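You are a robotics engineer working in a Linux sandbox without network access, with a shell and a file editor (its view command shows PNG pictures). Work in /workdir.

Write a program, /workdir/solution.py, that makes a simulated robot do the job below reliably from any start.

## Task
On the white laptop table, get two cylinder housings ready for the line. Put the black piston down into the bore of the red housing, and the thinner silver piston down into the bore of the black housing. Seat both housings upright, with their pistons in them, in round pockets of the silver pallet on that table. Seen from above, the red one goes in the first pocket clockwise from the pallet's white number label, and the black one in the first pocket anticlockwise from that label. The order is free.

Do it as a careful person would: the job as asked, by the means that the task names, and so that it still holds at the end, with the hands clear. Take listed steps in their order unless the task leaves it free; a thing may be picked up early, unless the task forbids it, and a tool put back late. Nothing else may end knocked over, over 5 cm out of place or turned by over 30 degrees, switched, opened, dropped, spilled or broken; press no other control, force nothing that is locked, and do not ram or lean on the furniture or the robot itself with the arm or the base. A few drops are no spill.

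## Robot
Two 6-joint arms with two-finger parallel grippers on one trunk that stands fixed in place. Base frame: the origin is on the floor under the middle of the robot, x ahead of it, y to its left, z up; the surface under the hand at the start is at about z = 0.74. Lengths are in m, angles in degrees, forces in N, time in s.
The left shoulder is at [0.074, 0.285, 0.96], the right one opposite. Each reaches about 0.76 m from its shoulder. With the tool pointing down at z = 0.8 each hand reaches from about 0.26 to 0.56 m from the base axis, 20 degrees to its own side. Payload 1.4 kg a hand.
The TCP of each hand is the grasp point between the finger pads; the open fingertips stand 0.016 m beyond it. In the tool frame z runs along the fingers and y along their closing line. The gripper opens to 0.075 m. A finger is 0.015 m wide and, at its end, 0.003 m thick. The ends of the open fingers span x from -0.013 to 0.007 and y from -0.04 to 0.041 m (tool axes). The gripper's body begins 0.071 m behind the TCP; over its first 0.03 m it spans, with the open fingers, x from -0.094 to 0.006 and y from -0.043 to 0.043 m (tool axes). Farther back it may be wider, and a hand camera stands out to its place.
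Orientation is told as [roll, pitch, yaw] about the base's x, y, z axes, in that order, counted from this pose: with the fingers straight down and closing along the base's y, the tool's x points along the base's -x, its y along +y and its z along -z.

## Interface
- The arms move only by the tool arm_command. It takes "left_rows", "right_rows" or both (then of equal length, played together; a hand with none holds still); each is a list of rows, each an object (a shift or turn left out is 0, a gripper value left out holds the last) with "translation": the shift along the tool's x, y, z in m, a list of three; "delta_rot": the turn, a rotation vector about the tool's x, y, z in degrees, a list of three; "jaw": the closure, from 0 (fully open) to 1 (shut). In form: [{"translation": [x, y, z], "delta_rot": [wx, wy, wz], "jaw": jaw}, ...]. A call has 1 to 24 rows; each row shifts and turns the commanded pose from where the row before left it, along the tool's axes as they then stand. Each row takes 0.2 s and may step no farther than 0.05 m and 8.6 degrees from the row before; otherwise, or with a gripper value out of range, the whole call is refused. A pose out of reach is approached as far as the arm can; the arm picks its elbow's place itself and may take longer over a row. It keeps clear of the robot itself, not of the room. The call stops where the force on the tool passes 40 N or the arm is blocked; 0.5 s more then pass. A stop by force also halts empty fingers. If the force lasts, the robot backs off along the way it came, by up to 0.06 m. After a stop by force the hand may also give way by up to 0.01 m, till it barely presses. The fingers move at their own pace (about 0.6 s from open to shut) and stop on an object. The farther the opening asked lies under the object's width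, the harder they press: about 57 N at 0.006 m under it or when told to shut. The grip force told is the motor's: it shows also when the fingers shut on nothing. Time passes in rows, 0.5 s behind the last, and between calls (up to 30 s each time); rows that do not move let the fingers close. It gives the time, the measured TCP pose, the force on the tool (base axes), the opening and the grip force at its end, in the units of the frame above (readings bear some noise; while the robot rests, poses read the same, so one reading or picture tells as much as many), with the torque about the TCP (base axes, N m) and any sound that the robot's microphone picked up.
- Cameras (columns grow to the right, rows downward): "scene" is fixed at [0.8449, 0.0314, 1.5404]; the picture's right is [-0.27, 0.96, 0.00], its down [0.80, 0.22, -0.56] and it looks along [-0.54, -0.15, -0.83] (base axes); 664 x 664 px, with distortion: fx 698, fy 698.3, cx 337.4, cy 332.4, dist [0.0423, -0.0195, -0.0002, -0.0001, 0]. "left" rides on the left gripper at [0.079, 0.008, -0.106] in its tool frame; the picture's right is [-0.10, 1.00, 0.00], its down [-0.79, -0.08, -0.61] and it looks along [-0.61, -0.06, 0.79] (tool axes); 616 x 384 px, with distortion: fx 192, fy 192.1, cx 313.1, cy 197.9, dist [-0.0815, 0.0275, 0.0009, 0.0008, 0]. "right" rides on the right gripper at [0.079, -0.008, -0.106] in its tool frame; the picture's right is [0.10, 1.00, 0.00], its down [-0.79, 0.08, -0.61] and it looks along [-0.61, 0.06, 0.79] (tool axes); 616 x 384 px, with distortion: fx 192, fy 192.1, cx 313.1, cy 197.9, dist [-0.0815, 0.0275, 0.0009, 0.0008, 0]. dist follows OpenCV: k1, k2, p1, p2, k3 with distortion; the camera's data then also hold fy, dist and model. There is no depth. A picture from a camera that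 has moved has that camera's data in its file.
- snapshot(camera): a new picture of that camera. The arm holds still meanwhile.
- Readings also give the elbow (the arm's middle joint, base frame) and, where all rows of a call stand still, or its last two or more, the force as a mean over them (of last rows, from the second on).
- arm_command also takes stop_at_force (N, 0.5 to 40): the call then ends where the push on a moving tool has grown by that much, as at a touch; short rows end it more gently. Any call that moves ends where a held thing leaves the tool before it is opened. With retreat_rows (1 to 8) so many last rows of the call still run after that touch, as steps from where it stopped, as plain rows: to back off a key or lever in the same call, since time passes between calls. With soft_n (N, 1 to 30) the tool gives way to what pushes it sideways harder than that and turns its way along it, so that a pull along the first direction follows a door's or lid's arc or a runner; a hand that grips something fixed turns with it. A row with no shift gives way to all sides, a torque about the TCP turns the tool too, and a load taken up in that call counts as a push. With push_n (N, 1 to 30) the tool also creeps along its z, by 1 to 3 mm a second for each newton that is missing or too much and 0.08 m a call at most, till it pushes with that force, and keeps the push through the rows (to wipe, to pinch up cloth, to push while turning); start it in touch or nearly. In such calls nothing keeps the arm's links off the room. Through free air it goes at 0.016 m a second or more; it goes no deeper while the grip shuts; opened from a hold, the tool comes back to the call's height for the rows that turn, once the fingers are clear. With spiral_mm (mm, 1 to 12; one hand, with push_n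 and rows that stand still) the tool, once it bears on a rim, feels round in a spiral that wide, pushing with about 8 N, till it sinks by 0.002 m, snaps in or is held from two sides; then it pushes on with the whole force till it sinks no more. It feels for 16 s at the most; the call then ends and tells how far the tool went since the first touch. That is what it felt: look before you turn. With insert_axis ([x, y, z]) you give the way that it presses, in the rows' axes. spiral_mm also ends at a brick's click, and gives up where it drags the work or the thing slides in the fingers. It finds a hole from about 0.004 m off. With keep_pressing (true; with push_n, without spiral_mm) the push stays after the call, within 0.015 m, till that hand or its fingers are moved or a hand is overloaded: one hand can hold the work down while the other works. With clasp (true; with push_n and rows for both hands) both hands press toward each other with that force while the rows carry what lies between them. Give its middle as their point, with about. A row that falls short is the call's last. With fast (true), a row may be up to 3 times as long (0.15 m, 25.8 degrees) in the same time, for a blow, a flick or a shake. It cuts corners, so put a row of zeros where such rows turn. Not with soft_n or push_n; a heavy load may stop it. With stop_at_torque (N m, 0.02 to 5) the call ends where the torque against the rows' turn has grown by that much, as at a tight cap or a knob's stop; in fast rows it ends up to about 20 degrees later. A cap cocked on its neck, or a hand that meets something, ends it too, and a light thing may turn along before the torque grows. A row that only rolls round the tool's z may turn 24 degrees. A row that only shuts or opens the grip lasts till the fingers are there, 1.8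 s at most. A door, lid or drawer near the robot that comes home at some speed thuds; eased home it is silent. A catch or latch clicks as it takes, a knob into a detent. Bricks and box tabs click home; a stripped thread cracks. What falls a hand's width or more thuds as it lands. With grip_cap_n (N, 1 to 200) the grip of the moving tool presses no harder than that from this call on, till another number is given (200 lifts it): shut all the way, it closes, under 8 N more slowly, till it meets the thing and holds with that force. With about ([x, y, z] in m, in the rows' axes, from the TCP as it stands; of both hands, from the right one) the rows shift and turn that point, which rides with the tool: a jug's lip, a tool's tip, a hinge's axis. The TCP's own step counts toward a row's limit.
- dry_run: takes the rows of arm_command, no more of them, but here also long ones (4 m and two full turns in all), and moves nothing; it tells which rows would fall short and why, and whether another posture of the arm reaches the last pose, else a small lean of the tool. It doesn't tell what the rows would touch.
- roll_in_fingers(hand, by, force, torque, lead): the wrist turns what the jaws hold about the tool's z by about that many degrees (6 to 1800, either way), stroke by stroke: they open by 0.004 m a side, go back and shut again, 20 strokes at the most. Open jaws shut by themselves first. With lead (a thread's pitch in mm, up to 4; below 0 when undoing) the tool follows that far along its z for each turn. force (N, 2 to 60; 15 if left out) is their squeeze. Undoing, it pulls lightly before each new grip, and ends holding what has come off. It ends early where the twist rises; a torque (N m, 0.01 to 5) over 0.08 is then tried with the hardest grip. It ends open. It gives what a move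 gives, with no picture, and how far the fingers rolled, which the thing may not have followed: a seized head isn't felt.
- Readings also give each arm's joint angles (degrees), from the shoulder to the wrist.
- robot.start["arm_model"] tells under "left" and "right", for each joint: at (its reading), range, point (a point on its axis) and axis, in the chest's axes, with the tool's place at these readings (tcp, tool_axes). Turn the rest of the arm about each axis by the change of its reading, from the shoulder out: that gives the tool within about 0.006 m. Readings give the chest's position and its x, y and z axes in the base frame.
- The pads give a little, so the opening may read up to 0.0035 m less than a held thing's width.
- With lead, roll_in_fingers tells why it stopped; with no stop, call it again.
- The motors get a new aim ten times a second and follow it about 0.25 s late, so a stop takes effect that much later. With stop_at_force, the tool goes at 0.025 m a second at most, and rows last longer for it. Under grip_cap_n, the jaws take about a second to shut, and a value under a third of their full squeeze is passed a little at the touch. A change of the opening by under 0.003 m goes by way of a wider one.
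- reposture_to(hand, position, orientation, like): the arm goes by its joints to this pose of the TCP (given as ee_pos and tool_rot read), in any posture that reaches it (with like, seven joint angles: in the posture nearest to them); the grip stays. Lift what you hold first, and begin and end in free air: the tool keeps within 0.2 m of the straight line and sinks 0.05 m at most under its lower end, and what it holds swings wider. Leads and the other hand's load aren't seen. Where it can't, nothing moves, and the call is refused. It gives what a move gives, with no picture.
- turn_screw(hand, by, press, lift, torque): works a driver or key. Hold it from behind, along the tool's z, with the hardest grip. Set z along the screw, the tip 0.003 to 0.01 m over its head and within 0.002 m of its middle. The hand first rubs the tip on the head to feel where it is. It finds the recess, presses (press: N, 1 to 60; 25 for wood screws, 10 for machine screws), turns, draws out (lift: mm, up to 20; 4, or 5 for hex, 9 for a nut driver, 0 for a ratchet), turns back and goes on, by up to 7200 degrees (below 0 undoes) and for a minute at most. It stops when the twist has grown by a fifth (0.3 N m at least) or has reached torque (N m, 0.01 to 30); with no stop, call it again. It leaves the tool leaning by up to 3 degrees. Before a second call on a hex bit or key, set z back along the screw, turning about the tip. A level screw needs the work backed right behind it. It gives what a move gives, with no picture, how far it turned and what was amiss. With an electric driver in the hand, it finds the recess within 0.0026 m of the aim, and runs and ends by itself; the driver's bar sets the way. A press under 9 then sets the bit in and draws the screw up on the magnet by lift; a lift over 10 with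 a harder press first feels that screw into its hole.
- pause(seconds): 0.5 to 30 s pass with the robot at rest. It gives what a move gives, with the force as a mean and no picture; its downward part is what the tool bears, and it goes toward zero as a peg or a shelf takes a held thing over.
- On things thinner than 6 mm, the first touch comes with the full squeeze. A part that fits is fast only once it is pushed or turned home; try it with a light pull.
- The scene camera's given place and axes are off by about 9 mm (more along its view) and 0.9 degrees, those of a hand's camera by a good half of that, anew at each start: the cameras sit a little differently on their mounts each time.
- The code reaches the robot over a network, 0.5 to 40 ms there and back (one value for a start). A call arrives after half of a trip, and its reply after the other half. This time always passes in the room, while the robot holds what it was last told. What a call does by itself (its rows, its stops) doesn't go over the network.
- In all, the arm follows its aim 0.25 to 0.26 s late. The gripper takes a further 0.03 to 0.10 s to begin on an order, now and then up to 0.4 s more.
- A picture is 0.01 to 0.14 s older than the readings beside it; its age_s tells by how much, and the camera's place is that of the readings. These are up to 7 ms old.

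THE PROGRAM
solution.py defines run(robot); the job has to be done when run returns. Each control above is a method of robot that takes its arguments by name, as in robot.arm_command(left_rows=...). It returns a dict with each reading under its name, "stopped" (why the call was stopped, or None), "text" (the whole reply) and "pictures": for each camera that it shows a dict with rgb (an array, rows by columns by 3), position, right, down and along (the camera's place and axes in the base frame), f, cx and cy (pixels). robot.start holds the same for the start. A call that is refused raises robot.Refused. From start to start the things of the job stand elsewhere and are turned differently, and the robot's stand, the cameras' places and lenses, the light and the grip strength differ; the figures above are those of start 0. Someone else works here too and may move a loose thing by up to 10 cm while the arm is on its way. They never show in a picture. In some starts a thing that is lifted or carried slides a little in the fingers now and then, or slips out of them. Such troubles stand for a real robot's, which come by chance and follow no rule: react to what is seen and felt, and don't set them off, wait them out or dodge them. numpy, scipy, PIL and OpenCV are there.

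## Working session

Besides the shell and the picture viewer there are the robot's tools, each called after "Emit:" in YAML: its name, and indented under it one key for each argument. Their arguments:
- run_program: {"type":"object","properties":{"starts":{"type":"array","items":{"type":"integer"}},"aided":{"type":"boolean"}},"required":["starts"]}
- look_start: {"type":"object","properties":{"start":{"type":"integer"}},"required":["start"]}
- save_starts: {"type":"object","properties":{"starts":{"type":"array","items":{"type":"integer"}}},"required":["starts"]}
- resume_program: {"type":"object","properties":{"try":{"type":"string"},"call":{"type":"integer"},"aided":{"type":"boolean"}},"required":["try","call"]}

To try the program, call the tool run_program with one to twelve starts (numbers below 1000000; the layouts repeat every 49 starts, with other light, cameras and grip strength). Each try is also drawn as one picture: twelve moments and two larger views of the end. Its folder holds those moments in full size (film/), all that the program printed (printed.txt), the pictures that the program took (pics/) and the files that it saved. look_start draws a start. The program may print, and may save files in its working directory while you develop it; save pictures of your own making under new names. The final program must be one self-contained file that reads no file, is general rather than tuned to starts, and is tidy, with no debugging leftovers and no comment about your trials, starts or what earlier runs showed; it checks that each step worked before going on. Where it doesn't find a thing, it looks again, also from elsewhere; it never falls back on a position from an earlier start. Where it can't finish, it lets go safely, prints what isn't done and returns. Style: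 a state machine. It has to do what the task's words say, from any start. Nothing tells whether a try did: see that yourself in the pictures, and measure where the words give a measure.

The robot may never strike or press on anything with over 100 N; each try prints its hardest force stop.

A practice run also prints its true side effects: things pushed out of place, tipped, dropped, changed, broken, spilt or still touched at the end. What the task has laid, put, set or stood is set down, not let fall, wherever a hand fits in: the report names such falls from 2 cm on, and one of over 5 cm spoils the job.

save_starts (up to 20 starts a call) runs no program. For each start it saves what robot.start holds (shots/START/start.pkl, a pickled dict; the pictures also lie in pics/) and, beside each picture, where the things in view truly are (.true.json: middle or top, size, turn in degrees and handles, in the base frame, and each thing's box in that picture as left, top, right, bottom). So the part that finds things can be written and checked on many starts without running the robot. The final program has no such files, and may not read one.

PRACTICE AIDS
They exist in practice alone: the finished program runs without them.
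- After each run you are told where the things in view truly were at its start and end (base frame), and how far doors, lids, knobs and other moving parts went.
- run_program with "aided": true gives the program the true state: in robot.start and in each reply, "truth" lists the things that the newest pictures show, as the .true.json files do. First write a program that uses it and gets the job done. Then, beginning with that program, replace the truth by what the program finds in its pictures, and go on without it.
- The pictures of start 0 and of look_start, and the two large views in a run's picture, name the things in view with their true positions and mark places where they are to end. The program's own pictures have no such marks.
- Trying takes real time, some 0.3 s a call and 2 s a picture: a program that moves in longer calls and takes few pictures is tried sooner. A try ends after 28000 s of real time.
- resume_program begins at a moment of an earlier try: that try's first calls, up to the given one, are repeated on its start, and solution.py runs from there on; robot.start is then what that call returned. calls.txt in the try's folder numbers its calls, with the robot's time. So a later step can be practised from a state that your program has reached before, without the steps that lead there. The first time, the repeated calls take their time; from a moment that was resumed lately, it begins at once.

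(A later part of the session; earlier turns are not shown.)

Emit:
run_program:
  starts: [267,268,269,270,271,272,273,274,275,276,277,278]
  aided: true

```text
start 267: the program ran to its end; ended at 199 s after 138 calls; force stops 0; side effects: none; picture: runs/045_start267/film.png
truly, at the start (base frame, m): large piston middle [0.576, -0.152, 0.752], turned 97.0 degrees; housing red top [0.513, -0.32, 0.743], turned -126.0 degrees; small piston middle [0.447, -0.346, 0.752], turned -133.0 degrees; housing black top [0.373, -0.25, 0.743], turned 172.0 degrees; large-bore housing middle [0.513, -0.32, 0.752], turned -136.0 degrees; fourth pocket of pallet 04 top [0.255, 0.019, 0.777], turned -174.0 degrees; small-bore housing middle [0.373, -0.25, 0.752], turned -94.0 degrees; second pocket of pallet 04 top [0.267, -0.091, 0.777], turned -174.0 degrees; network plug tab middle [0.308, -0.285, 0.765], turned to -0.0 degrees (shut 0.0, open 18.0); network plug middle [0.309, -0.285, 0.754], turned -137.0 degrees; large-bore housing middle [0.481, -0.41, 0.752], turned 135.0 degrees; laptop lid middle [0.323, -0.588, 0.869], turned to 125.1 degrees (shut 0.0, open 135.0); laptop middle [0.192, -0.448, 0.752], turned -137.0 degrees; network lead middle [0.479, -0.116, 0.745]; carrier pallet middle [0.295, -0.033, 0.76], turned -174.0 degrees; air shut-off valve middle [0.727, 0.55, 0.853], turned to 90.0 degrees (shut 0.0, open 90.0)
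truly, at the end (base frame, m): large piston middle [0.255, 0.02, 0.792], turned 164.0 degrees; housing red top [0.256, 0.02, 0.78], turned -38.0 degrees; small piston middle [0.266, -0.091, 0.792], turned -53.0 degrees; housing black top [0.266, -0.091, 0.78], turned -106.0 degrees; large-bore housing middle [0.256, 0.02, 0.789], turned -48.0 degrees; fourth pocket of pallet 04 top [0.255, 0.019, 0.777], turned -174.0 degrees; small-bore housing middle [0.266, -0.091, 0.789], turned -12.0 degrees; second pocket of pallet 04 top [0.267, -0.091, 0.777], turned -174.0 degrees; laptop lid middle [0.323, -0.588, 0.869], turned to 125.2 degrees (shut 0.0, open 135.0); laptop middle [0.192, -0.448, 0.752], turned -137.0 degrees; network plug tab middle [0.308, -0.285, 0.765], turned to -0.0 degrees (shut 0.0, open 18.0); network plug middle [0.309, -0.285, 0.754], turned -137.0 degrees; large-bore housing middle [0.481, -0.41, 0.752], turned 135.0 degrees
truly, parts that move: network plug tab turns from 0 (shut) to 18 (open) degrees: -0 at the start, -0 to -0 on the way, -0 at the end; laptop lid turns from 0 (shut) to 135 (open) degrees: 125.1 at the start, 125.1 to 125.2 on the way, 125.2 at the end; air shut-off valve turns from 0 (shut) to 90 (open) degrees: 90 at the start, 90 to 90 on the way, 90 at the end; emergency stop slides from 0 (shut) to 7 (open) mm: 0 at the start, 0 to 0 on the way, 0 at the end; main switch turns from 0 (shut) to 90 (open) degrees: 90 at the start, 90 to 90 on the way, 90 at the end; colour check key slides from 0 (shut) to 4 (open) mm: -0 at the start, -0 to -0 on the way, -0 at the end; air pressure knob turns from 0 (shut) to 240 (open) degrees: 180 at the start, 180 to 180 on the way, 180 at the end
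Done: both housings are in their pockets, each with its piston.

start 268: the program ran to its end; ended at 215 s after 165 calls; force stops 0; side effects: none; picture: runs/045_start268/film.png
truly, at the start (base frame, m): large piston middle [0.697, -0.144, 0.752], turned -151.0 degrees; housing red top [0.552, -0.227, 0.743], turned -44.0 degrees; small piston middle [0.472, -0.335, 0.752], turned -95.0 degrees; housing black top [0.491, -0.135, 0.743], turned 122.0 degrees; large-bore housing middle [0.552, -0.227, 0.752], turned -54.0 degrees; fourth pocket of pallet 04 top [0.384, -0.048, 0.777], turned -39.0 degrees; small-bore housing middle [0.491, -0.135, 0.752], turned -144.0 degrees; second pocket of pallet 04 top [0.454, 0.038, 0.777], turned -39.0 degrees; network plug tab middle [0.344, -0.25, 0.765], turned to -0.0 degrees (shut 0.0, open 18.0); network plug middle [0.344, -0.25, 0.754], turned -137.0 degrees; carrier pallet middle [0.393, 0.017, 0.76], turned -39.0 degrees; laptop middle [0.228, -0.413, 0.752], turned -137.0 degrees; large-bore housing middle [0.516, -0.375, 0.752], turned 135.0 degrees; laptop lid middle [0.358, -0.553, 0.869], turned to 125.1 degrees (shut 0.0, open 135.0); network lead middle [0.514, -0.081, 0.745]
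truly, at the end (base frame, m): large piston middle [0.383, -0.049, 0.792], turned -120.0 degrees; housing red top [0.384, -0.048, 0.78], turned 26.0 degrees; small piston middle [0.453, 0.038, 0.792], turned -35.0 degrees; housing black top [0.453, 0.038, 0.78], turned 151.0 degrees; large-bore housing middle [0.384, -0.048, 0.789], turned 16.0 degrees; fourth pocket of pallet 04 top [0.385, -0.048, 0.777], turned -39.0 degrees; small-bore housing middle [0.453, 0.038, 0.789], turned -115.0 degrees; second pocket of pallet 04 top [0.454, 0.039, 0.777], turned -39.0 degrees; laptop lid middle [0.358, -0.553, 0.869], turned to 125.1 degrees (shut 0.0, open 135.0); laptop middle [0.228, -0.413, 0.752], turned -137.0 degrees; network plug tab middle [0.344, -0.25, 0.765], turned to -0.0 degrees (shut 0.0, open 18.0); network plug middle [0.344, -0.25, 0.754], turned -137.0 degrees
truly, parts that move: network plug tab turns from 0 (shut) to 18 (open) degrees: -0 at the start, -0 to -0 on the way, -0 at the end; laptop lid turns from 0 (shut) to 135 (open) degrees: 125.1 at the start, 125.1 to 125.1 on the way, 125.1 at the end; air pressure knob turns from 0 (shut) to 240 (open) degrees: 180 at the start, 180 to 180 on the way, 180 at the end
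Done: both housings are in their pockets, each with its piston.

start 269: the program ran to its end; ended at 196 s after 155 calls; force stops 0; side effects: none; picture: runs/045_start269/film.png
truly, at the start (base frame, m): large piston middle [0.741, -0.13, 0.752], turned -40.0 degrees; housing red top [0.561, -0.257, 0.743], turned -174.0 degrees; small piston middle [0.535, -0.322, 0.752], turned -43.0 degrees; housing black top [0.605, -0.325, 0.743], turned -173.0 degrees; large-bore housing middle [0.561, -0.257, 0.752], turned 176.0 degrees; fourth pocket of pallet 04 top [0.399, -0.168, 0.777], turned -43.0 degrees; small-bore housing middle [0.605, -0.325, 0.752], turned -79.0 degrees; second pocket of pallet 04 top [0.475, -0.087, 0.777], turned -43.0 degrees; carrier pallet middle [0.412, -0.104, 0.76], turned -43.0 degrees; network plug tab middle [0.379, -0.285, 0.765], turned to -0.0 degrees (shut 0.0, open 18.0); network plug middle [0.379, -0.285, 0.754], turned -137.0 degrees; laptop middle [0.263, -0.448, 0.752], turned -137.0 degrees; laptop lid middle [0.394, -0.588, 0.869], turned to 125.1 degrees (shut 0.0, open 135.0); network lead middle [0.549, -0.116, 0.745]; large-bore housing middle [0.552, -0.41, 0.752], turned 135.0 degrees
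truly, at the end (base frame, m): large piston middle [0.399, -0.167, 0.792], turned -24.0 degrees; housing red top [0.398, -0.168, 0.78], turned -157.0 degrees; small piston middle [0.474, -0.086, 0.792], turned 3.0 degrees; housing black top [0.474, -0.086, 0.78], turned -140.0 degrees; large-bore housing middle [0.398, -0.168, 0.789], turned -167.0 degrees; fourth pocket of pallet 04 top [0.399, -0.168, 0.777], turned -43.0 degrees; small-bore housing middle [0.474, -0.086, 0.789], turned -46.0 degrees; second pocket of pallet 04 top [0.475, -0.087, 0.777], turned -43.0 degrees; laptop lid middle [0.394, -0.588, 0.869], turned to 125.1 degrees (shut 0.0, open 135.0); laptop middle [0.263, -0.448, 0.752], turned -137.0 degrees; network plug tab middle [0.379, -0.285, 0.765], turned to -0.0 degrees (shut 0.0, open 18.0); network plug middle [0.379, -0.285, 0.754], turned -137.0 degrees
truly, parts that move: network plug tab turns from 0 (shut) to 18 (open) degrees: -0 at the start, -0 to -0 on the way, -0 at the end; laptop lid turns from 0 (shut) to 135 (open) degrees: 125.1 at the start, 125.1 to 125.1 on the way, 125.1 at the end; air pressure knob turns from 0 (shut) to 240 (open) degrees: 180 at the start, 180 to 180 on the way, 180 at the end
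Done: both housings are in their pockets, each with its piston.

start 270: the program ran to its end; ended at 195 s after 143 calls; force stops 0; side effects: none; picture: runs/045_start270/film.png
truly, at the start (base frame, m): large piston middle [0.664, -0.152, 0.752], turned -84.0 degrees; housing red top [0.479, -0.208, 0.743], turned 139.0 degrees; small piston middle [0.404, -0.255, 0.752], turned 148.0 degrees; housing black top [0.339, -0.114, 0.743], turned -135.0 degrees; large-bore housing middle [0.479, -0.208, 0.752], turned 129.0 degrees; fourth pocket of pallet 04 top [0.378, -0.01, 0.777], turned -27.0 degrees; small-bore housing middle [0.339, -0.114, 0.752], turned -41.0 degrees; second pocket of pallet 04 top [0.429, 0.089, 0.777], turned -27.0 degrees; carrier pallet middle [0.373, 0.055, 0.76], turned -27.0 degrees; network plug tab middle [0.308, -0.215, 0.765], turned to -0.0 degrees (shut 0.0, open 18.0); network plug middle [0.309, -0.214, 0.754], turned -137.0 degrees; large-bore housing middle [0.481, -0.339, 0.752], turned 135.0 degrees; network lead middle [0.479, -0.046, 0.745]; laptop lid middle [0.323, -0.518, 0.869], turned to 125.1 degrees (shut 0.0, open 135.0); laptop middle [0.192, -0.378, 0.752], turned -137.0 degrees; paper sheet middle [0.721, -0.3, 0.74]
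truly, at the end (base frame, m): large piston middle [0.377, -0.012, 0.792], turned -53.0 degrees; housing red top [0.378, -0.011, 0.78], turned 169.0 degrees; small piston middle [0.428, 0.089, 0.792], turned -138.0 degrees; housing black top [0.428, 0.089, 0.78], turned -120.0 degrees; large-bore housing middle [0.378, -0.011, 0.789], turned 159.0 degrees; fourth pocket of pallet 04 top [0.378, -0.01, 0.777], turned -27.0 degrees; small-bore housing middle [0.428, 0.089, 0.789], turned -26.0 degrees; second pocket of pallet 04 top [0.429, 0.089, 0.777], turned -27.0 degrees; laptop lid middle [0.323, -0.518, 0.869], turned to 125.1 degrees (shut 0.0, open 135.0); laptop middle [0.192, -0.378, 0.752], turned -137.0 degrees; network plug tab middle [0.308, -0.215, 0.765], turned to -0.0 degrees (shut 0.0, open 18.0); network plug middle [0.309, -0.214, 0.754], turned -137.0 degrees; large-bore housing middle [0.481, -0.339, 0.752], turned 135.0 degrees
truly, parts that move: network plug tab turns from 0 (shut) to 18 (open) degrees: -0 at the start, -0 to -0 on the way, -0 at the end; laptop lid turns from 0 (shut) to 135 (open) degrees: 125.1 at the start, 125.1 to 125.1 on the way, 125.1 at the end; air pressure knob turns from 0 (shut) to 240 (open) degrees: 180 at the start, 180 to 180 on the way, 180 at the end
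Done: both housings are in their pockets, each with its piston.

start 271: the program ran to its end; ended at 195 s after 135 calls; force stops 0; side effects: none; picture: runs/045_start271/film.png
truly, at the start (base frame, m): large piston middle [0.552, -0.148, 0.752], turned -54.0 degrees; housing red top [0.501, -0.161, 0.743], turned 58.0 degrees; small piston middle [0.542, -0.261, 0.752], turned 71.0 degrees; housing black top [0.464, -0.105, 0.743], turned -106.0 degrees; large-bore housing middle [0.501, -0.161, 0.752], turned 48.0 degrees; fourth pocket of pallet 04 top [0.366, 0.121, 0.777], turned 130.0 degrees; small-bore housing middle [0.464, -0.105, 0.752], turned -12.0 degrees; second pocket of pallet 04 top [0.281, 0.05, 0.777], turned 130.0 degrees; carrier pallet middle [0.345, 0.059, 0.76], turned 130.0 degrees; network plug tab middle [0.308, -0.215, 0.765], turned to -0.0 degrees (shut 0.0, open 18.0); network plug middle [0.309, -0.214, 0.754], turned -137.0 degrees; laptop lid middle [0.323, -0.518, 0.869], turned to 125.1 degrees (shut 0.0, open 135.0); laptop middle [0.192, -0.378, 0.752], turned -137.0 degrees; network lead middle [0.479, -0.046, 0.745]; large-bore housing middle [0.481, -0.339, 0.752], turned 135.0 degrees
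truly, at the end (base frame, m): large piston middle [0.367, 0.122, 0.792], turned -12.0 degrees; housing red top [0.366, 0.122, 0.78], turned 98.0 degrees; small piston middle [0.282, 0.051, 0.792], turned 142.0 degrees; housing black top [0.282, 0.051, 0.78], turned -44.0 degrees; large-bore housing middle [0.366, 0.122, 0.789], turned 88.0 degrees; fourth pocket of pallet 04 top [0.367, 0.122, 0.777], turned 130.0 degrees; small-bore housing middle [0.282, 0.051, 0.789], turned 50.0 degrees; second pocket of pallet 04 top [0.281, 0.051, 0.777], turned 130.0 degrees; laptop lid middle [0.323, -0.518, 0.869], turned to 125.1 degrees (shut 0.0, open 135.0); laptop middle [0.192, -0.378, 0.752], turned -137.0 degrees; network plug tab middle [0.308, -0.215, 0.765], turned to -0.0 degrees (shut 0.0, open 18.0); network plug middle [0.309, -0.214, 0.754], turned -137.0 degrees; large-bore housing middle [0.481, -0.339, 0.752], turned 135.0 degrees; charging lead middle [0.334, -0.618, 0.745]
truly, parts that move: network plug tab turns from 0 (shut) to 18 (open) degrees: -0 at the start, -0 to -0 on the way, -0 at the end; laptop lid turns from 0 (shut) to 135 (open) degrees: 125.1 at the start, 125.1 to 125.1 on the way, 125.1 at the end; air pressure knob turns from 0 (shut) to 240 (open) degrees: 180 at the start, 180 to 180 on the way, 180 at the end
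Done: both housings are in their pockets, each with its piston.

start 272: the program ran to its end; ended at 173 s after 129 calls; force stops 0; side effects: none; picture: runs/045_start272/film.png
truly, at the start (base frame, m): large piston middle [0.515, -0.281, 0.752], turned -127.0 degrees; housing red top [0.641, -0.309, 0.743], turned -128.0 degrees; small piston middle [0.535, -0.358, 0.752], turned -173.0 degrees; housing black top [0.434, -0.255, 0.743], turned -35.0 degrees; large-bore housing middle [0.641, -0.309, 0.752], turned -138.0 degrees; fourth pocket of pallet 04 top [0.352, -0.128, 0.777], turned -67.0 degrees; small-bore housing middle [0.434, -0.255, 0.752], turned 59.0 degrees; second pocket of pallet 04 top [0.454, -0.084, 0.777], turned -67.0 degrees; network plug tab middle [0.344, -0.321, 0.765], turned to -0.0 degrees (shut 0.0, open 18.0); network plug middle [0.344, -0.32, 0.754], turned -137.0 degrees; carrier pallet middle [0.39, -0.074, 0.76], turned -67.0 degrees; laptop middle [0.228, -0.484, 0.752], turned -137.0 degrees; laptop lid middle [0.358, -0.624, 0.869], turned to 125.1 degrees (shut 0.0, open 135.0); large-bore housing middle [0.516, -0.445, 0.752], turned 135.0 degrees; network lead middle [0.514, -0.152, 0.745]
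truly, at the end (base frame, m): large piston middle [0.351, -0.129, 0.792], turned -104.0 degrees; housing red top [0.351, -0.128, 0.78], turned -85.0 degrees; small piston middle [0.454, -0.083, 0.792], turned -136.0 degrees; housing black top [0.454, -0.083, 0.78], turned 15.0 degrees; large-bore housing middle [0.351, -0.128, 0.789], turned -95.0 degrees; fourth pocket of pallet 04 top [0.352, -0.128, 0.777], turned -67.0 degrees; small-bore housing middle [0.454, -0.083, 0.789], turned 109.0 degrees; second pocket of pallet 04 top [0.454, -0.083, 0.777], turned -67.0 degrees; laptop lid middle [0.358, -0.624, 0.869], turned to 125.1 degrees (shut 0.0, open 135.0); network plug tab middle [0.344, -0.321, 0.765], turned to -0.0 degrees (shut 0.0, open 18.0); laptop middle [0.228, -0.484, 0.752], turned -137.0 degrees; network plug middle [0.344, -0.32, 0.754], turned -137.0 degrees; large-bore housing middle [0.516, -0.445, 0.752], turned 135.0 degrees
truly, parts that move: network plug tab turns from 0 (shut) to 18 (open) degrees: -0 at the start, -0 to -0 on the way, -0 at the end; laptop lid turns from 0 (shut) to 135 (open) degrees: 125.1 at the start, 125.1 to 125.1 on the way, 125.1 at the end; air pressure knob turns from 0 (shut) to 240 (open) degrees: 180 at the start, 180 to 180 on the way, 180 at the end
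Done: both housings are in their pockets, each with its piston.

start 273: the program ran to its end; ended at 196 s after 143 calls; force stops 0; side effects: none; picture: runs/045_start273/film.png
truly, at the start (base frame, m): large piston middle [0.635, -0.201, 0.752], turned 34.0 degrees; housing red top [0.556, -0.25, 0.743], turned -147.0 degrees; small piston middle [0.525, -0.293, 0.752], turned -1.0 degrees; housing black top [0.524, -0.148, 0.743], turned 153.0 degrees; large-bore housing middle [0.556, -0.25, 0.752], turned -157.0 degrees; fourth pocket of pallet 04 top [0.353, 0.017, 0.777], turned -125.0 degrees; small-bore housing middle [0.524, -0.148, 0.752], turned -113.0 degrees; second pocket of pallet 04 top [0.443, -0.048, 0.777], turned -125.0 degrees; network plug tab middle [0.344, -0.25, 0.765], turned to -0.0 degrees (shut 0.0, open 18.0); network plug middle [0.344, -0.25, 0.754], turned -137.0 degrees; carrier pallet middle [0.418, 0.012, 0.76], turned -125.0 degrees; laptop middle [0.228, -0.413, 0.752], turned -137.0 degrees; laptop lid middle [0.358, -0.553, 0.869], turned to 125.1 degrees (shut 0.0, open 135.0); large-bore housing middle [0.516, -0.375, 0.752], turned 135.0 degrees; network lead middle [0.514, -0.081, 0.745]
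truly, at the end (base frame, m): large piston middle [0.352, 0.015, 0.792], turned 63.0 degrees; housing red top [0.352, 0.016, 0.78], turned -107.0 degrees; small piston middle [0.443, -0.047, 0.792], turned 34.0 degrees; housing black top [0.443, -0.047, 0.78], turned 167.0 degrees; large-bore housing middle [0.352, 0.016, 0.789], turned -117.0 degrees; fourth pocket of pallet 04 top [0.353, 0.017, 0.777], turned -125.0 degrees; small-bore housing middle [0.443, -0.047, 0.789], turned -99.0 degrees; second pocket of pallet 04 top [0.443, -0.047, 0.777], turned -125.0 degrees; laptop lid middle [0.358, -0.553, 0.869], turned to 125.1 degrees (shut 0.0, open 135.0); laptop middle [0.228, -0.413, 0.752], turned -137.0 degrees; network plug tab middle [0.344, -0.25, 0.765], turned to -0.0 degrees (shut 0.0, open 18.0); network plug middle [0.344, -0.25, 0.754], turned -137.0 degrees
truly, parts that move: network plug tab turns from 0 (shut) to 18 (open) degrees: -0 at the start, -0 to -0 on the way, -0 at the end; laptop lid turns from 0 (shut) to 135 (open) degrees: 125.1 at the start, 125.1 to 125.1 on the way, 125.1 at the end; air pressure knob turns from 0 (shut) to 240 (open) degrees: 180 at the start, 180 to 180 on the way, 180 at the end
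Done: both housings are in their pockets, each with its piston.

start 274: the program ran to its end; ended at 198 s after 145 calls; force stops 0; side effects: none; picture: runs/045_start274/film.png
truly, at the start (base frame, m): large piston middle [0.683, -0.202, 0.752], turned -72.0 degrees; housing red top [0.675, -0.276, 0.743], turned 120.0 degrees; small piston middle [0.547, -0.356, 0.752], turned -124.0 degrees; housing black top [0.61, -0.344, 0.743], turned 53.0 degrees; large-bore housing middle [0.675, -0.276, 0.752], turned 110.0 degrees; fourth pocket of pallet 04 top [0.449, -0.05, 0.777], turned -34.0 degrees; small-bore housing middle [0.61, -0.344, 0.752], turned 147.0 degrees; second pocket of pallet 04 top [0.512, 0.042, 0.777], turned -34.0 degrees; network plug tab middle [0.379, -0.285, 0.765], turned to -0.0 degrees (shut 0.0, open 18.0); network plug middle [0.379, -0.285, 0.754], turned -137.0 degrees; carrier pallet middle [0.453, 0.016, 0.76], turned -34.0 degrees; laptop middle [0.263, -0.448, 0.752], turned -137.0 degrees; network lead middle [0.549, -0.116, 0.745]; large-bore housing middle [0.552, -0.41, 0.752], turned 135.0 degrees; laptop lid middle [0.394, -0.588, 0.869], turned to 125.1 degrees (shut 0.0, open 135.0)
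truly, at the end (base frame, m): large piston middle [0.448, -0.051, 0.792], turned -40.0 degrees; housing red top [0.448, -0.05, 0.78], turned -169.0 degrees; small piston middle [0.512, 0.042, 0.792], turned -87.0 degrees; housing black top [0.512, 0.042, 0.78], turned 96.0 degrees; large-bore housing middle [0.448, -0.05, 0.789], turned -179.0 degrees; fourth pocket of pallet 04 top [0.449, -0.05, 0.777], turned -34.0 degrees; small-bore housing middle [0.512, 0.042, 0.789], turned -170.0 degrees; second pocket of pallet 04 top [0.512, 0.042, 0.777], turned -34.0 degrees; laptop lid middle [0.394, -0.588, 0.869], turned to 125.1 degrees (shut 0.0, open 135.0); laptop middle [0.263, -0.448, 0.752], turned -137.0 degrees; network plug tab middle [0.379, -0.285, 0.765], turned to -0.0 degrees (shut 0.0, open 18.0); network plug middle [0.379, -0.285, 0.754], turned -137.0 degrees
truly, parts that move: network plug tab turns from 0 (shut) to 18 (open) degrees: -0 at the start, -0 to -0 on the way, -0 at the end; laptop lid turns from 0 (shut) to 135 (open) degrees: 125.1 at the start, 125.1 to 125.1 on the way, 125.1 at the end; air pressure knob turns from 0 (shut) to 240 (open) degrees: 180 at the start, 180 to 180 on the way, 180 at the end
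Done: both housings are in their pockets, each with its piston.

start 275: the program ran to its end; ended at 211 s after 150 calls; force stops 0; side effects: none; picture: runs/045_start275/film.png
truly, at the start (base frame, m): large piston middle [0.659, -0.168, 0.752], turned -75.0 degrees; housing red top [0.62, -0.207, 0.743], turned 36.0 degrees; small piston middle [0.592, -0.265, 0.752], turned 42.0 degrees; housing black top [0.525, -0.175, 0.743], turned -82.0 degrees; large-bore housing middle [0.62, -0.207, 0.752], turned 26.0 degrees; fourth pocket of pallet 04 top [0.481, 0.034, 0.777], turned 8.0 degrees; small-bore housing middle [0.525, -0.175, 0.752], turned 12.0 degrees; second pocket of pallet 04 top [0.466, 0.144, 0.777], turned 8.0 degrees; carrier pallet middle [0.44, 0.085, 0.76], turned 8.0 degrees; network plug tab middle [0.379, -0.215, 0.765], turned to -0.0 degrees (shut 0.0, open 18.0); network plug middle [0.379, -0.214, 0.754], turned -137.0 degrees; laptop middle [0.263, -0.378, 0.752], turned -137.0 degrees; laptop lid middle [0.394, -0.518, 0.869], turned to 125.1 degrees (shut 0.0, open 135.0); network lead middle [0.549, -0.046, 0.745]; large-bore housing middle [0.552, -0.339, 0.752], turned 135.0 degrees
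truly, at the end (base frame, m): large piston middle [0.486, 0.043, 0.792], turned -64.0 degrees; housing red top [0.486, 0.044, 0.78], turned 67.0 degrees; small piston middle [0.475, 0.154, 0.792], turned 109.0 degrees; housing black top [0.475, 0.154, 0.78], turned -22.0 degrees; large-bore housing middle [0.486, 0.044, 0.789], turned 57.0 degrees; fourth pocket of pallet 04 top [0.487, 0.044, 0.777], turned 6.0 degrees; small-bore housing middle [0.475, 0.154, 0.789], turned 72.0 degrees; second pocket of pallet 04 top [0.475, 0.154, 0.777], turned 6.0 degrees; laptop lid middle [0.394, -0.518, 0.869], turned to 125.1 degrees (shut 0.0, open 135.0); laptop middle [0.263, -0.378, 0.752], turned -137.0 degrees; network plug tab middle [0.379, -0.215, 0.765], turned to -0.0 degrees (shut 0.0, open 18.0); network plug middle [0.379, -0.214, 0.754], turned -137.0 degrees
truly, parts that move: network plug tab turns from 0 (shut) to 18 (open) degrees: -0 at the start, -0 to -0 on the way, -0 at the end; laptop lid turns from 0 (shut) to 135 (open) degrees: 125.1 at the start, 125.1 to 125.1 on the way, 125.1 at the end; air pressure knob turns from 0 (shut) to 240 (open) degrees: 180 at the start, 180 to 180 on the way, 180 at the end
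Done: both housings are in their pockets, each with its piston.

start 276: the program ran to its end; ended at 295 s after 206 calls; force stops 0; side effects: none; picture: runs/045_start276/film.png
truly, at the start (base frame, m): large piston middle [0.772, -0.161, 0.752], turned -13.0 degrees; housing red top [0.632, -0.321, 0.743], turned -161.0 degrees; small piston middle [0.506, -0.322, 0.752], turned 142.0 degrees; housing black top [0.497, -0.149, 0.755], turned -28.0 degrees; large-bore housing middle [0.632, -0.321, 0.752], turned -171.0 degrees; fourth pocket of pallet 04 top [0.463, -0.03, 0.777], turned -43.0 degrees; small-bore housing middle [0.493, -0.148, 0.764], turned 68.0 degrees; second pocket of pallet 04 top [0.539, 0.051, 0.777], turned -43.0 degrees; network plug tab middle [0.379, -0.285, 0.765], turned to -0.0 degrees (shut 0.0, open 18.0); network plug middle [0.379, -0.285, 0.754], turned -137.0 degrees; carrier pallet middle [0.477, 0.034, 0.76], turned -43.0 degrees; laptop middle [0.263, -0.448, 0.752], turned -137.0 degrees; laptop lid middle [0.394, -0.588, 0.869], turned to 125.2 degrees (shut 0.0, open 135.0); large-bore housing middle [0.552, -0.41, 0.752], turned 135.0 degrees; network lead middle [0.551, -0.12, 0.746]
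truly, at the end (base frame, m): large piston middle [0.466, -0.03, 0.792], turned -17.0 degrees; housing red top [0.465, -0.029, 0.78], turned -128.0 degrees; small piston middle [0.541, 0.054, 0.792], turned -141.0 degrees; housing black top [0.541, 0.054, 0.78], turned -92.0 degrees; large-bore housing middle [0.465, -0.029, 0.789], turned -138.0 degrees; fourth pocket of pallet 04 top [0.466, -0.029, 0.777], turned -42.0 degrees; small-bore housing middle [0.541, 0.054, 0.789], turned 2.0 degrees; second pocket of pallet 04 top [0.541, 0.053, 0.777], turned -42.0 degrees; laptop lid middle [0.394, -0.589, 0.868], turned to 125.4 degrees (shut 0.0, open 135.0); laptop middle [0.263, -0.448, 0.752], turned -137.0 degrees; network plug tab middle [0.379, -0.285, 0.765], turned to -0.0 degrees (shut 0.0, open 18.0); network plug middle [0.379, -0.285, 0.754], turned -137.0 degrees
truly, parts that move: network plug tab turns from 0 (shut) to 18 (open) degrees: -0 at the start, -0 to -0 on the way, -0 at the end; laptop lid turns from 0 (shut) to 135 (open) degrees: 125.2 at the start, 125.2 to 125.4 on the way, 125.4 at the end; air pressure knob turns from 0 (shut) to 240 (open) degrees: 180 at the start, 180 to 180 on the way, 180 at the end
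lift: stopped in row 3 (right hand): the held thing left the tool; the commanded pose is now the measured one
the black housing has slipped out
lift: stopped in row 3 (right hand): the held thing left the tool; the commanded pose is now the measured one
the black housing has slipped out
Done: both housings are in their pockets, each with its piston.

start 277: the program ran to its end; ended at 186 s after 132 calls; force stops 0; side effects: none; picture: runs/045_start277/film.png
truly, at the start (base frame, m): large piston middle [0.59, -0.287, 0.752], turned 138.0 degrees; housing red top [0.637, -0.334, 0.743], turned 41.0 degrees; small piston middle [0.56, -0.315, 0.752], turned 117.0 degrees; housing black top [0.517, -0.204, 0.743], turned -115.0 degrees; large-bore housing middle [0.637, -0.334, 0.752], turned 31.0 degrees; fourth pocket of pallet 04 top [0.305, -0.136, 0.777], turned -50.0 degrees; small-bore housing middle [0.517, -0.204, 0.752], turned -21.0 degrees; second pocket of pallet 04 top [0.39, -0.064, 0.777], turned -50.0 degrees; carrier pallet middle [0.326, -0.074, 0.76], turned -50.0 degrees; laptop middle [0.298, -0.413, 0.752], turned -137.0 degrees; network plug tab middle [0.414, -0.25, 0.765], turned to -0.0 degrees (shut 0.0, open 18.0); network plug middle [0.415, -0.25, 0.754], turned -137.0 degrees; laptop lid middle [0.429, -0.553, 0.869], turned to 125.1 degrees (shut 0.0, open 135.0); large-bore housing middle [0.587, -0.375, 0.752], turned 135.0 degrees; network lead middle [0.585, -0.081, 0.745]
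truly, at the end (base frame, m): large piston middle [0.305, -0.137, 0.792], turned -155.0 degrees; housing red top [0.305, -0.137, 0.78], turned 115.0 degrees; small piston middle [0.389, -0.065, 0.792], turned 157.0 degrees; housing black top [0.389, -0.065, 0.78], turned -90.0 degrees; large-bore housing middle [0.305, -0.137, 0.789], turned 105.0 degrees; fourth pocket of pallet 04 top [0.306, -0.136, 0.777], turned -49.0 degrees; small-bore housing middle [0.389, -0.065, 0.789], turned 4.0 degrees; second pocket of pallet 04 top [0.39, -0.064, 0.777], turned -49.0 degrees; laptop lid middle [0.429, -0.553, 0.869], turned to 125.1 degrees (shut 0.0, open 135.0); laptop middle [0.298, -0.413, 0.752], turned -137.0 degrees; network plug tab middle [0.414, -0.25, 0.765], turned to -0.0 degrees (shut 0.0, open 18.0); network plug middle [0.415, -0.25, 0.754], turned -137.0 degrees
truly, parts that move: network plug tab turns from 0 (shut) to 18 (open) degrees: -0 at the start, -0 to -0 on the way, -0 at the end; laptop lid turns from 0 (shut) to 135 (open) degrees: 125.1 at the start, 125.1 to 125.1 on the way, 125.1 at the end
Done: both housings are in their pockets, each with its piston.

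start 278: the program ran to its end; ended at 258 s after 201 calls; force stops 0; side effects: none; picture: runs/045_start278/film.png
truly, at the start (base frame, m): large piston middle [0.653, -0.081, 0.752], turned -10.0 degrees; housing red top [0.548, -0.145, 0.743], turned 95.0 degrees; small piston middle [0.542, -0.251, 0.752], turned 101.0 degrees; housing black top [0.421, -0.148, 0.743], turned -50.0 degrees; large-bore housing middle [0.548, -0.145, 0.752], turned 85.0 degrees; fourth pocket of pallet 04 top [0.301, 0.03, 0.776], turned -45.0 degrees; small-bore housing middle [0.421, -0.148, 0.752], turned 44.0 degrees; second pocket of pallet 04 top [0.379, 0.109, 0.776], turned -45.0 degrees; carrier pallet middle [0.317, 0.093, 0.757], turned -45.0 degrees; network plug tab middle [0.308, -0.215, 0.765], turned to -0.0 degrees (shut 0.0, open 18.0); network plug middle [0.309, -0.214, 0.754], turned -137.0 degrees; network lead middle [0.479, -0.046, 0.745]; laptop lid middle [0.323, -0.518, 0.869], turned to 125.1 degrees (shut 0.0, open 135.0); laptop middle [0.192, -0.378, 0.752], turned -137.0 degrees; large-bore housing middle [0.481, -0.339, 0.752], turned 135.0 degrees
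truly, at the end (base frame, m): large piston middle [0.3, 0.031, 0.791], turned 41.0 degrees; housing red top [0.3, 0.031, 0.779], turned 126.0 degrees; small piston middle [0.377, 0.11, 0.791], turned 156.0 degrees; housing black top [0.378, 0.109, 0.779], turned -35.0 degrees; large-bore housing middle [0.299, 0.031, 0.788], turned 116.0 degrees; fourth pocket of pallet 04 top [0.301, 0.03, 0.776], turned -45.0 degrees; small-bore housing middle [0.378, 0.109, 0.788], turned 59.0 degrees; second pocket of pallet 04 top [0.379, 0.109, 0.776], turned -45.0 degrees; laptop lid middle [0.323, -0.518, 0.869], turned to 125.1 degrees (shut 0.0, open 135.0); laptop middle [0.192, -0.378, 0.752], turned -137.0 degrees; network plug tab middle [0.308, -0.215, 0.765], turned to -0.0 degrees (shut 0.0, open 18.0); network plug middle [0.309, -0.214, 0.754], turned -137.0 degrees; charging lead middle [0.334, -0.618, 0.745]; large-bore housing middle [0.481, -0.339, 0.752], turned 135.0 degrees
truly, parts that move: network plug tab turns from 0 (shut) to 18 (open) degrees: -0 at the start, -0 to -0 on the way, -0 at the end; laptop lid turns from 0 (shut) to 135 (open) degrees: 125.1 at the start, 125.1 to 125.1 on the way, 125.1 at the end; air pressure knob turns from 0 (shut) to 240 (open) degrees: 180 at the start, 180 to 180 on the way, 180 at the end
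Done: both housings are in their pockets, each with its piston.
```

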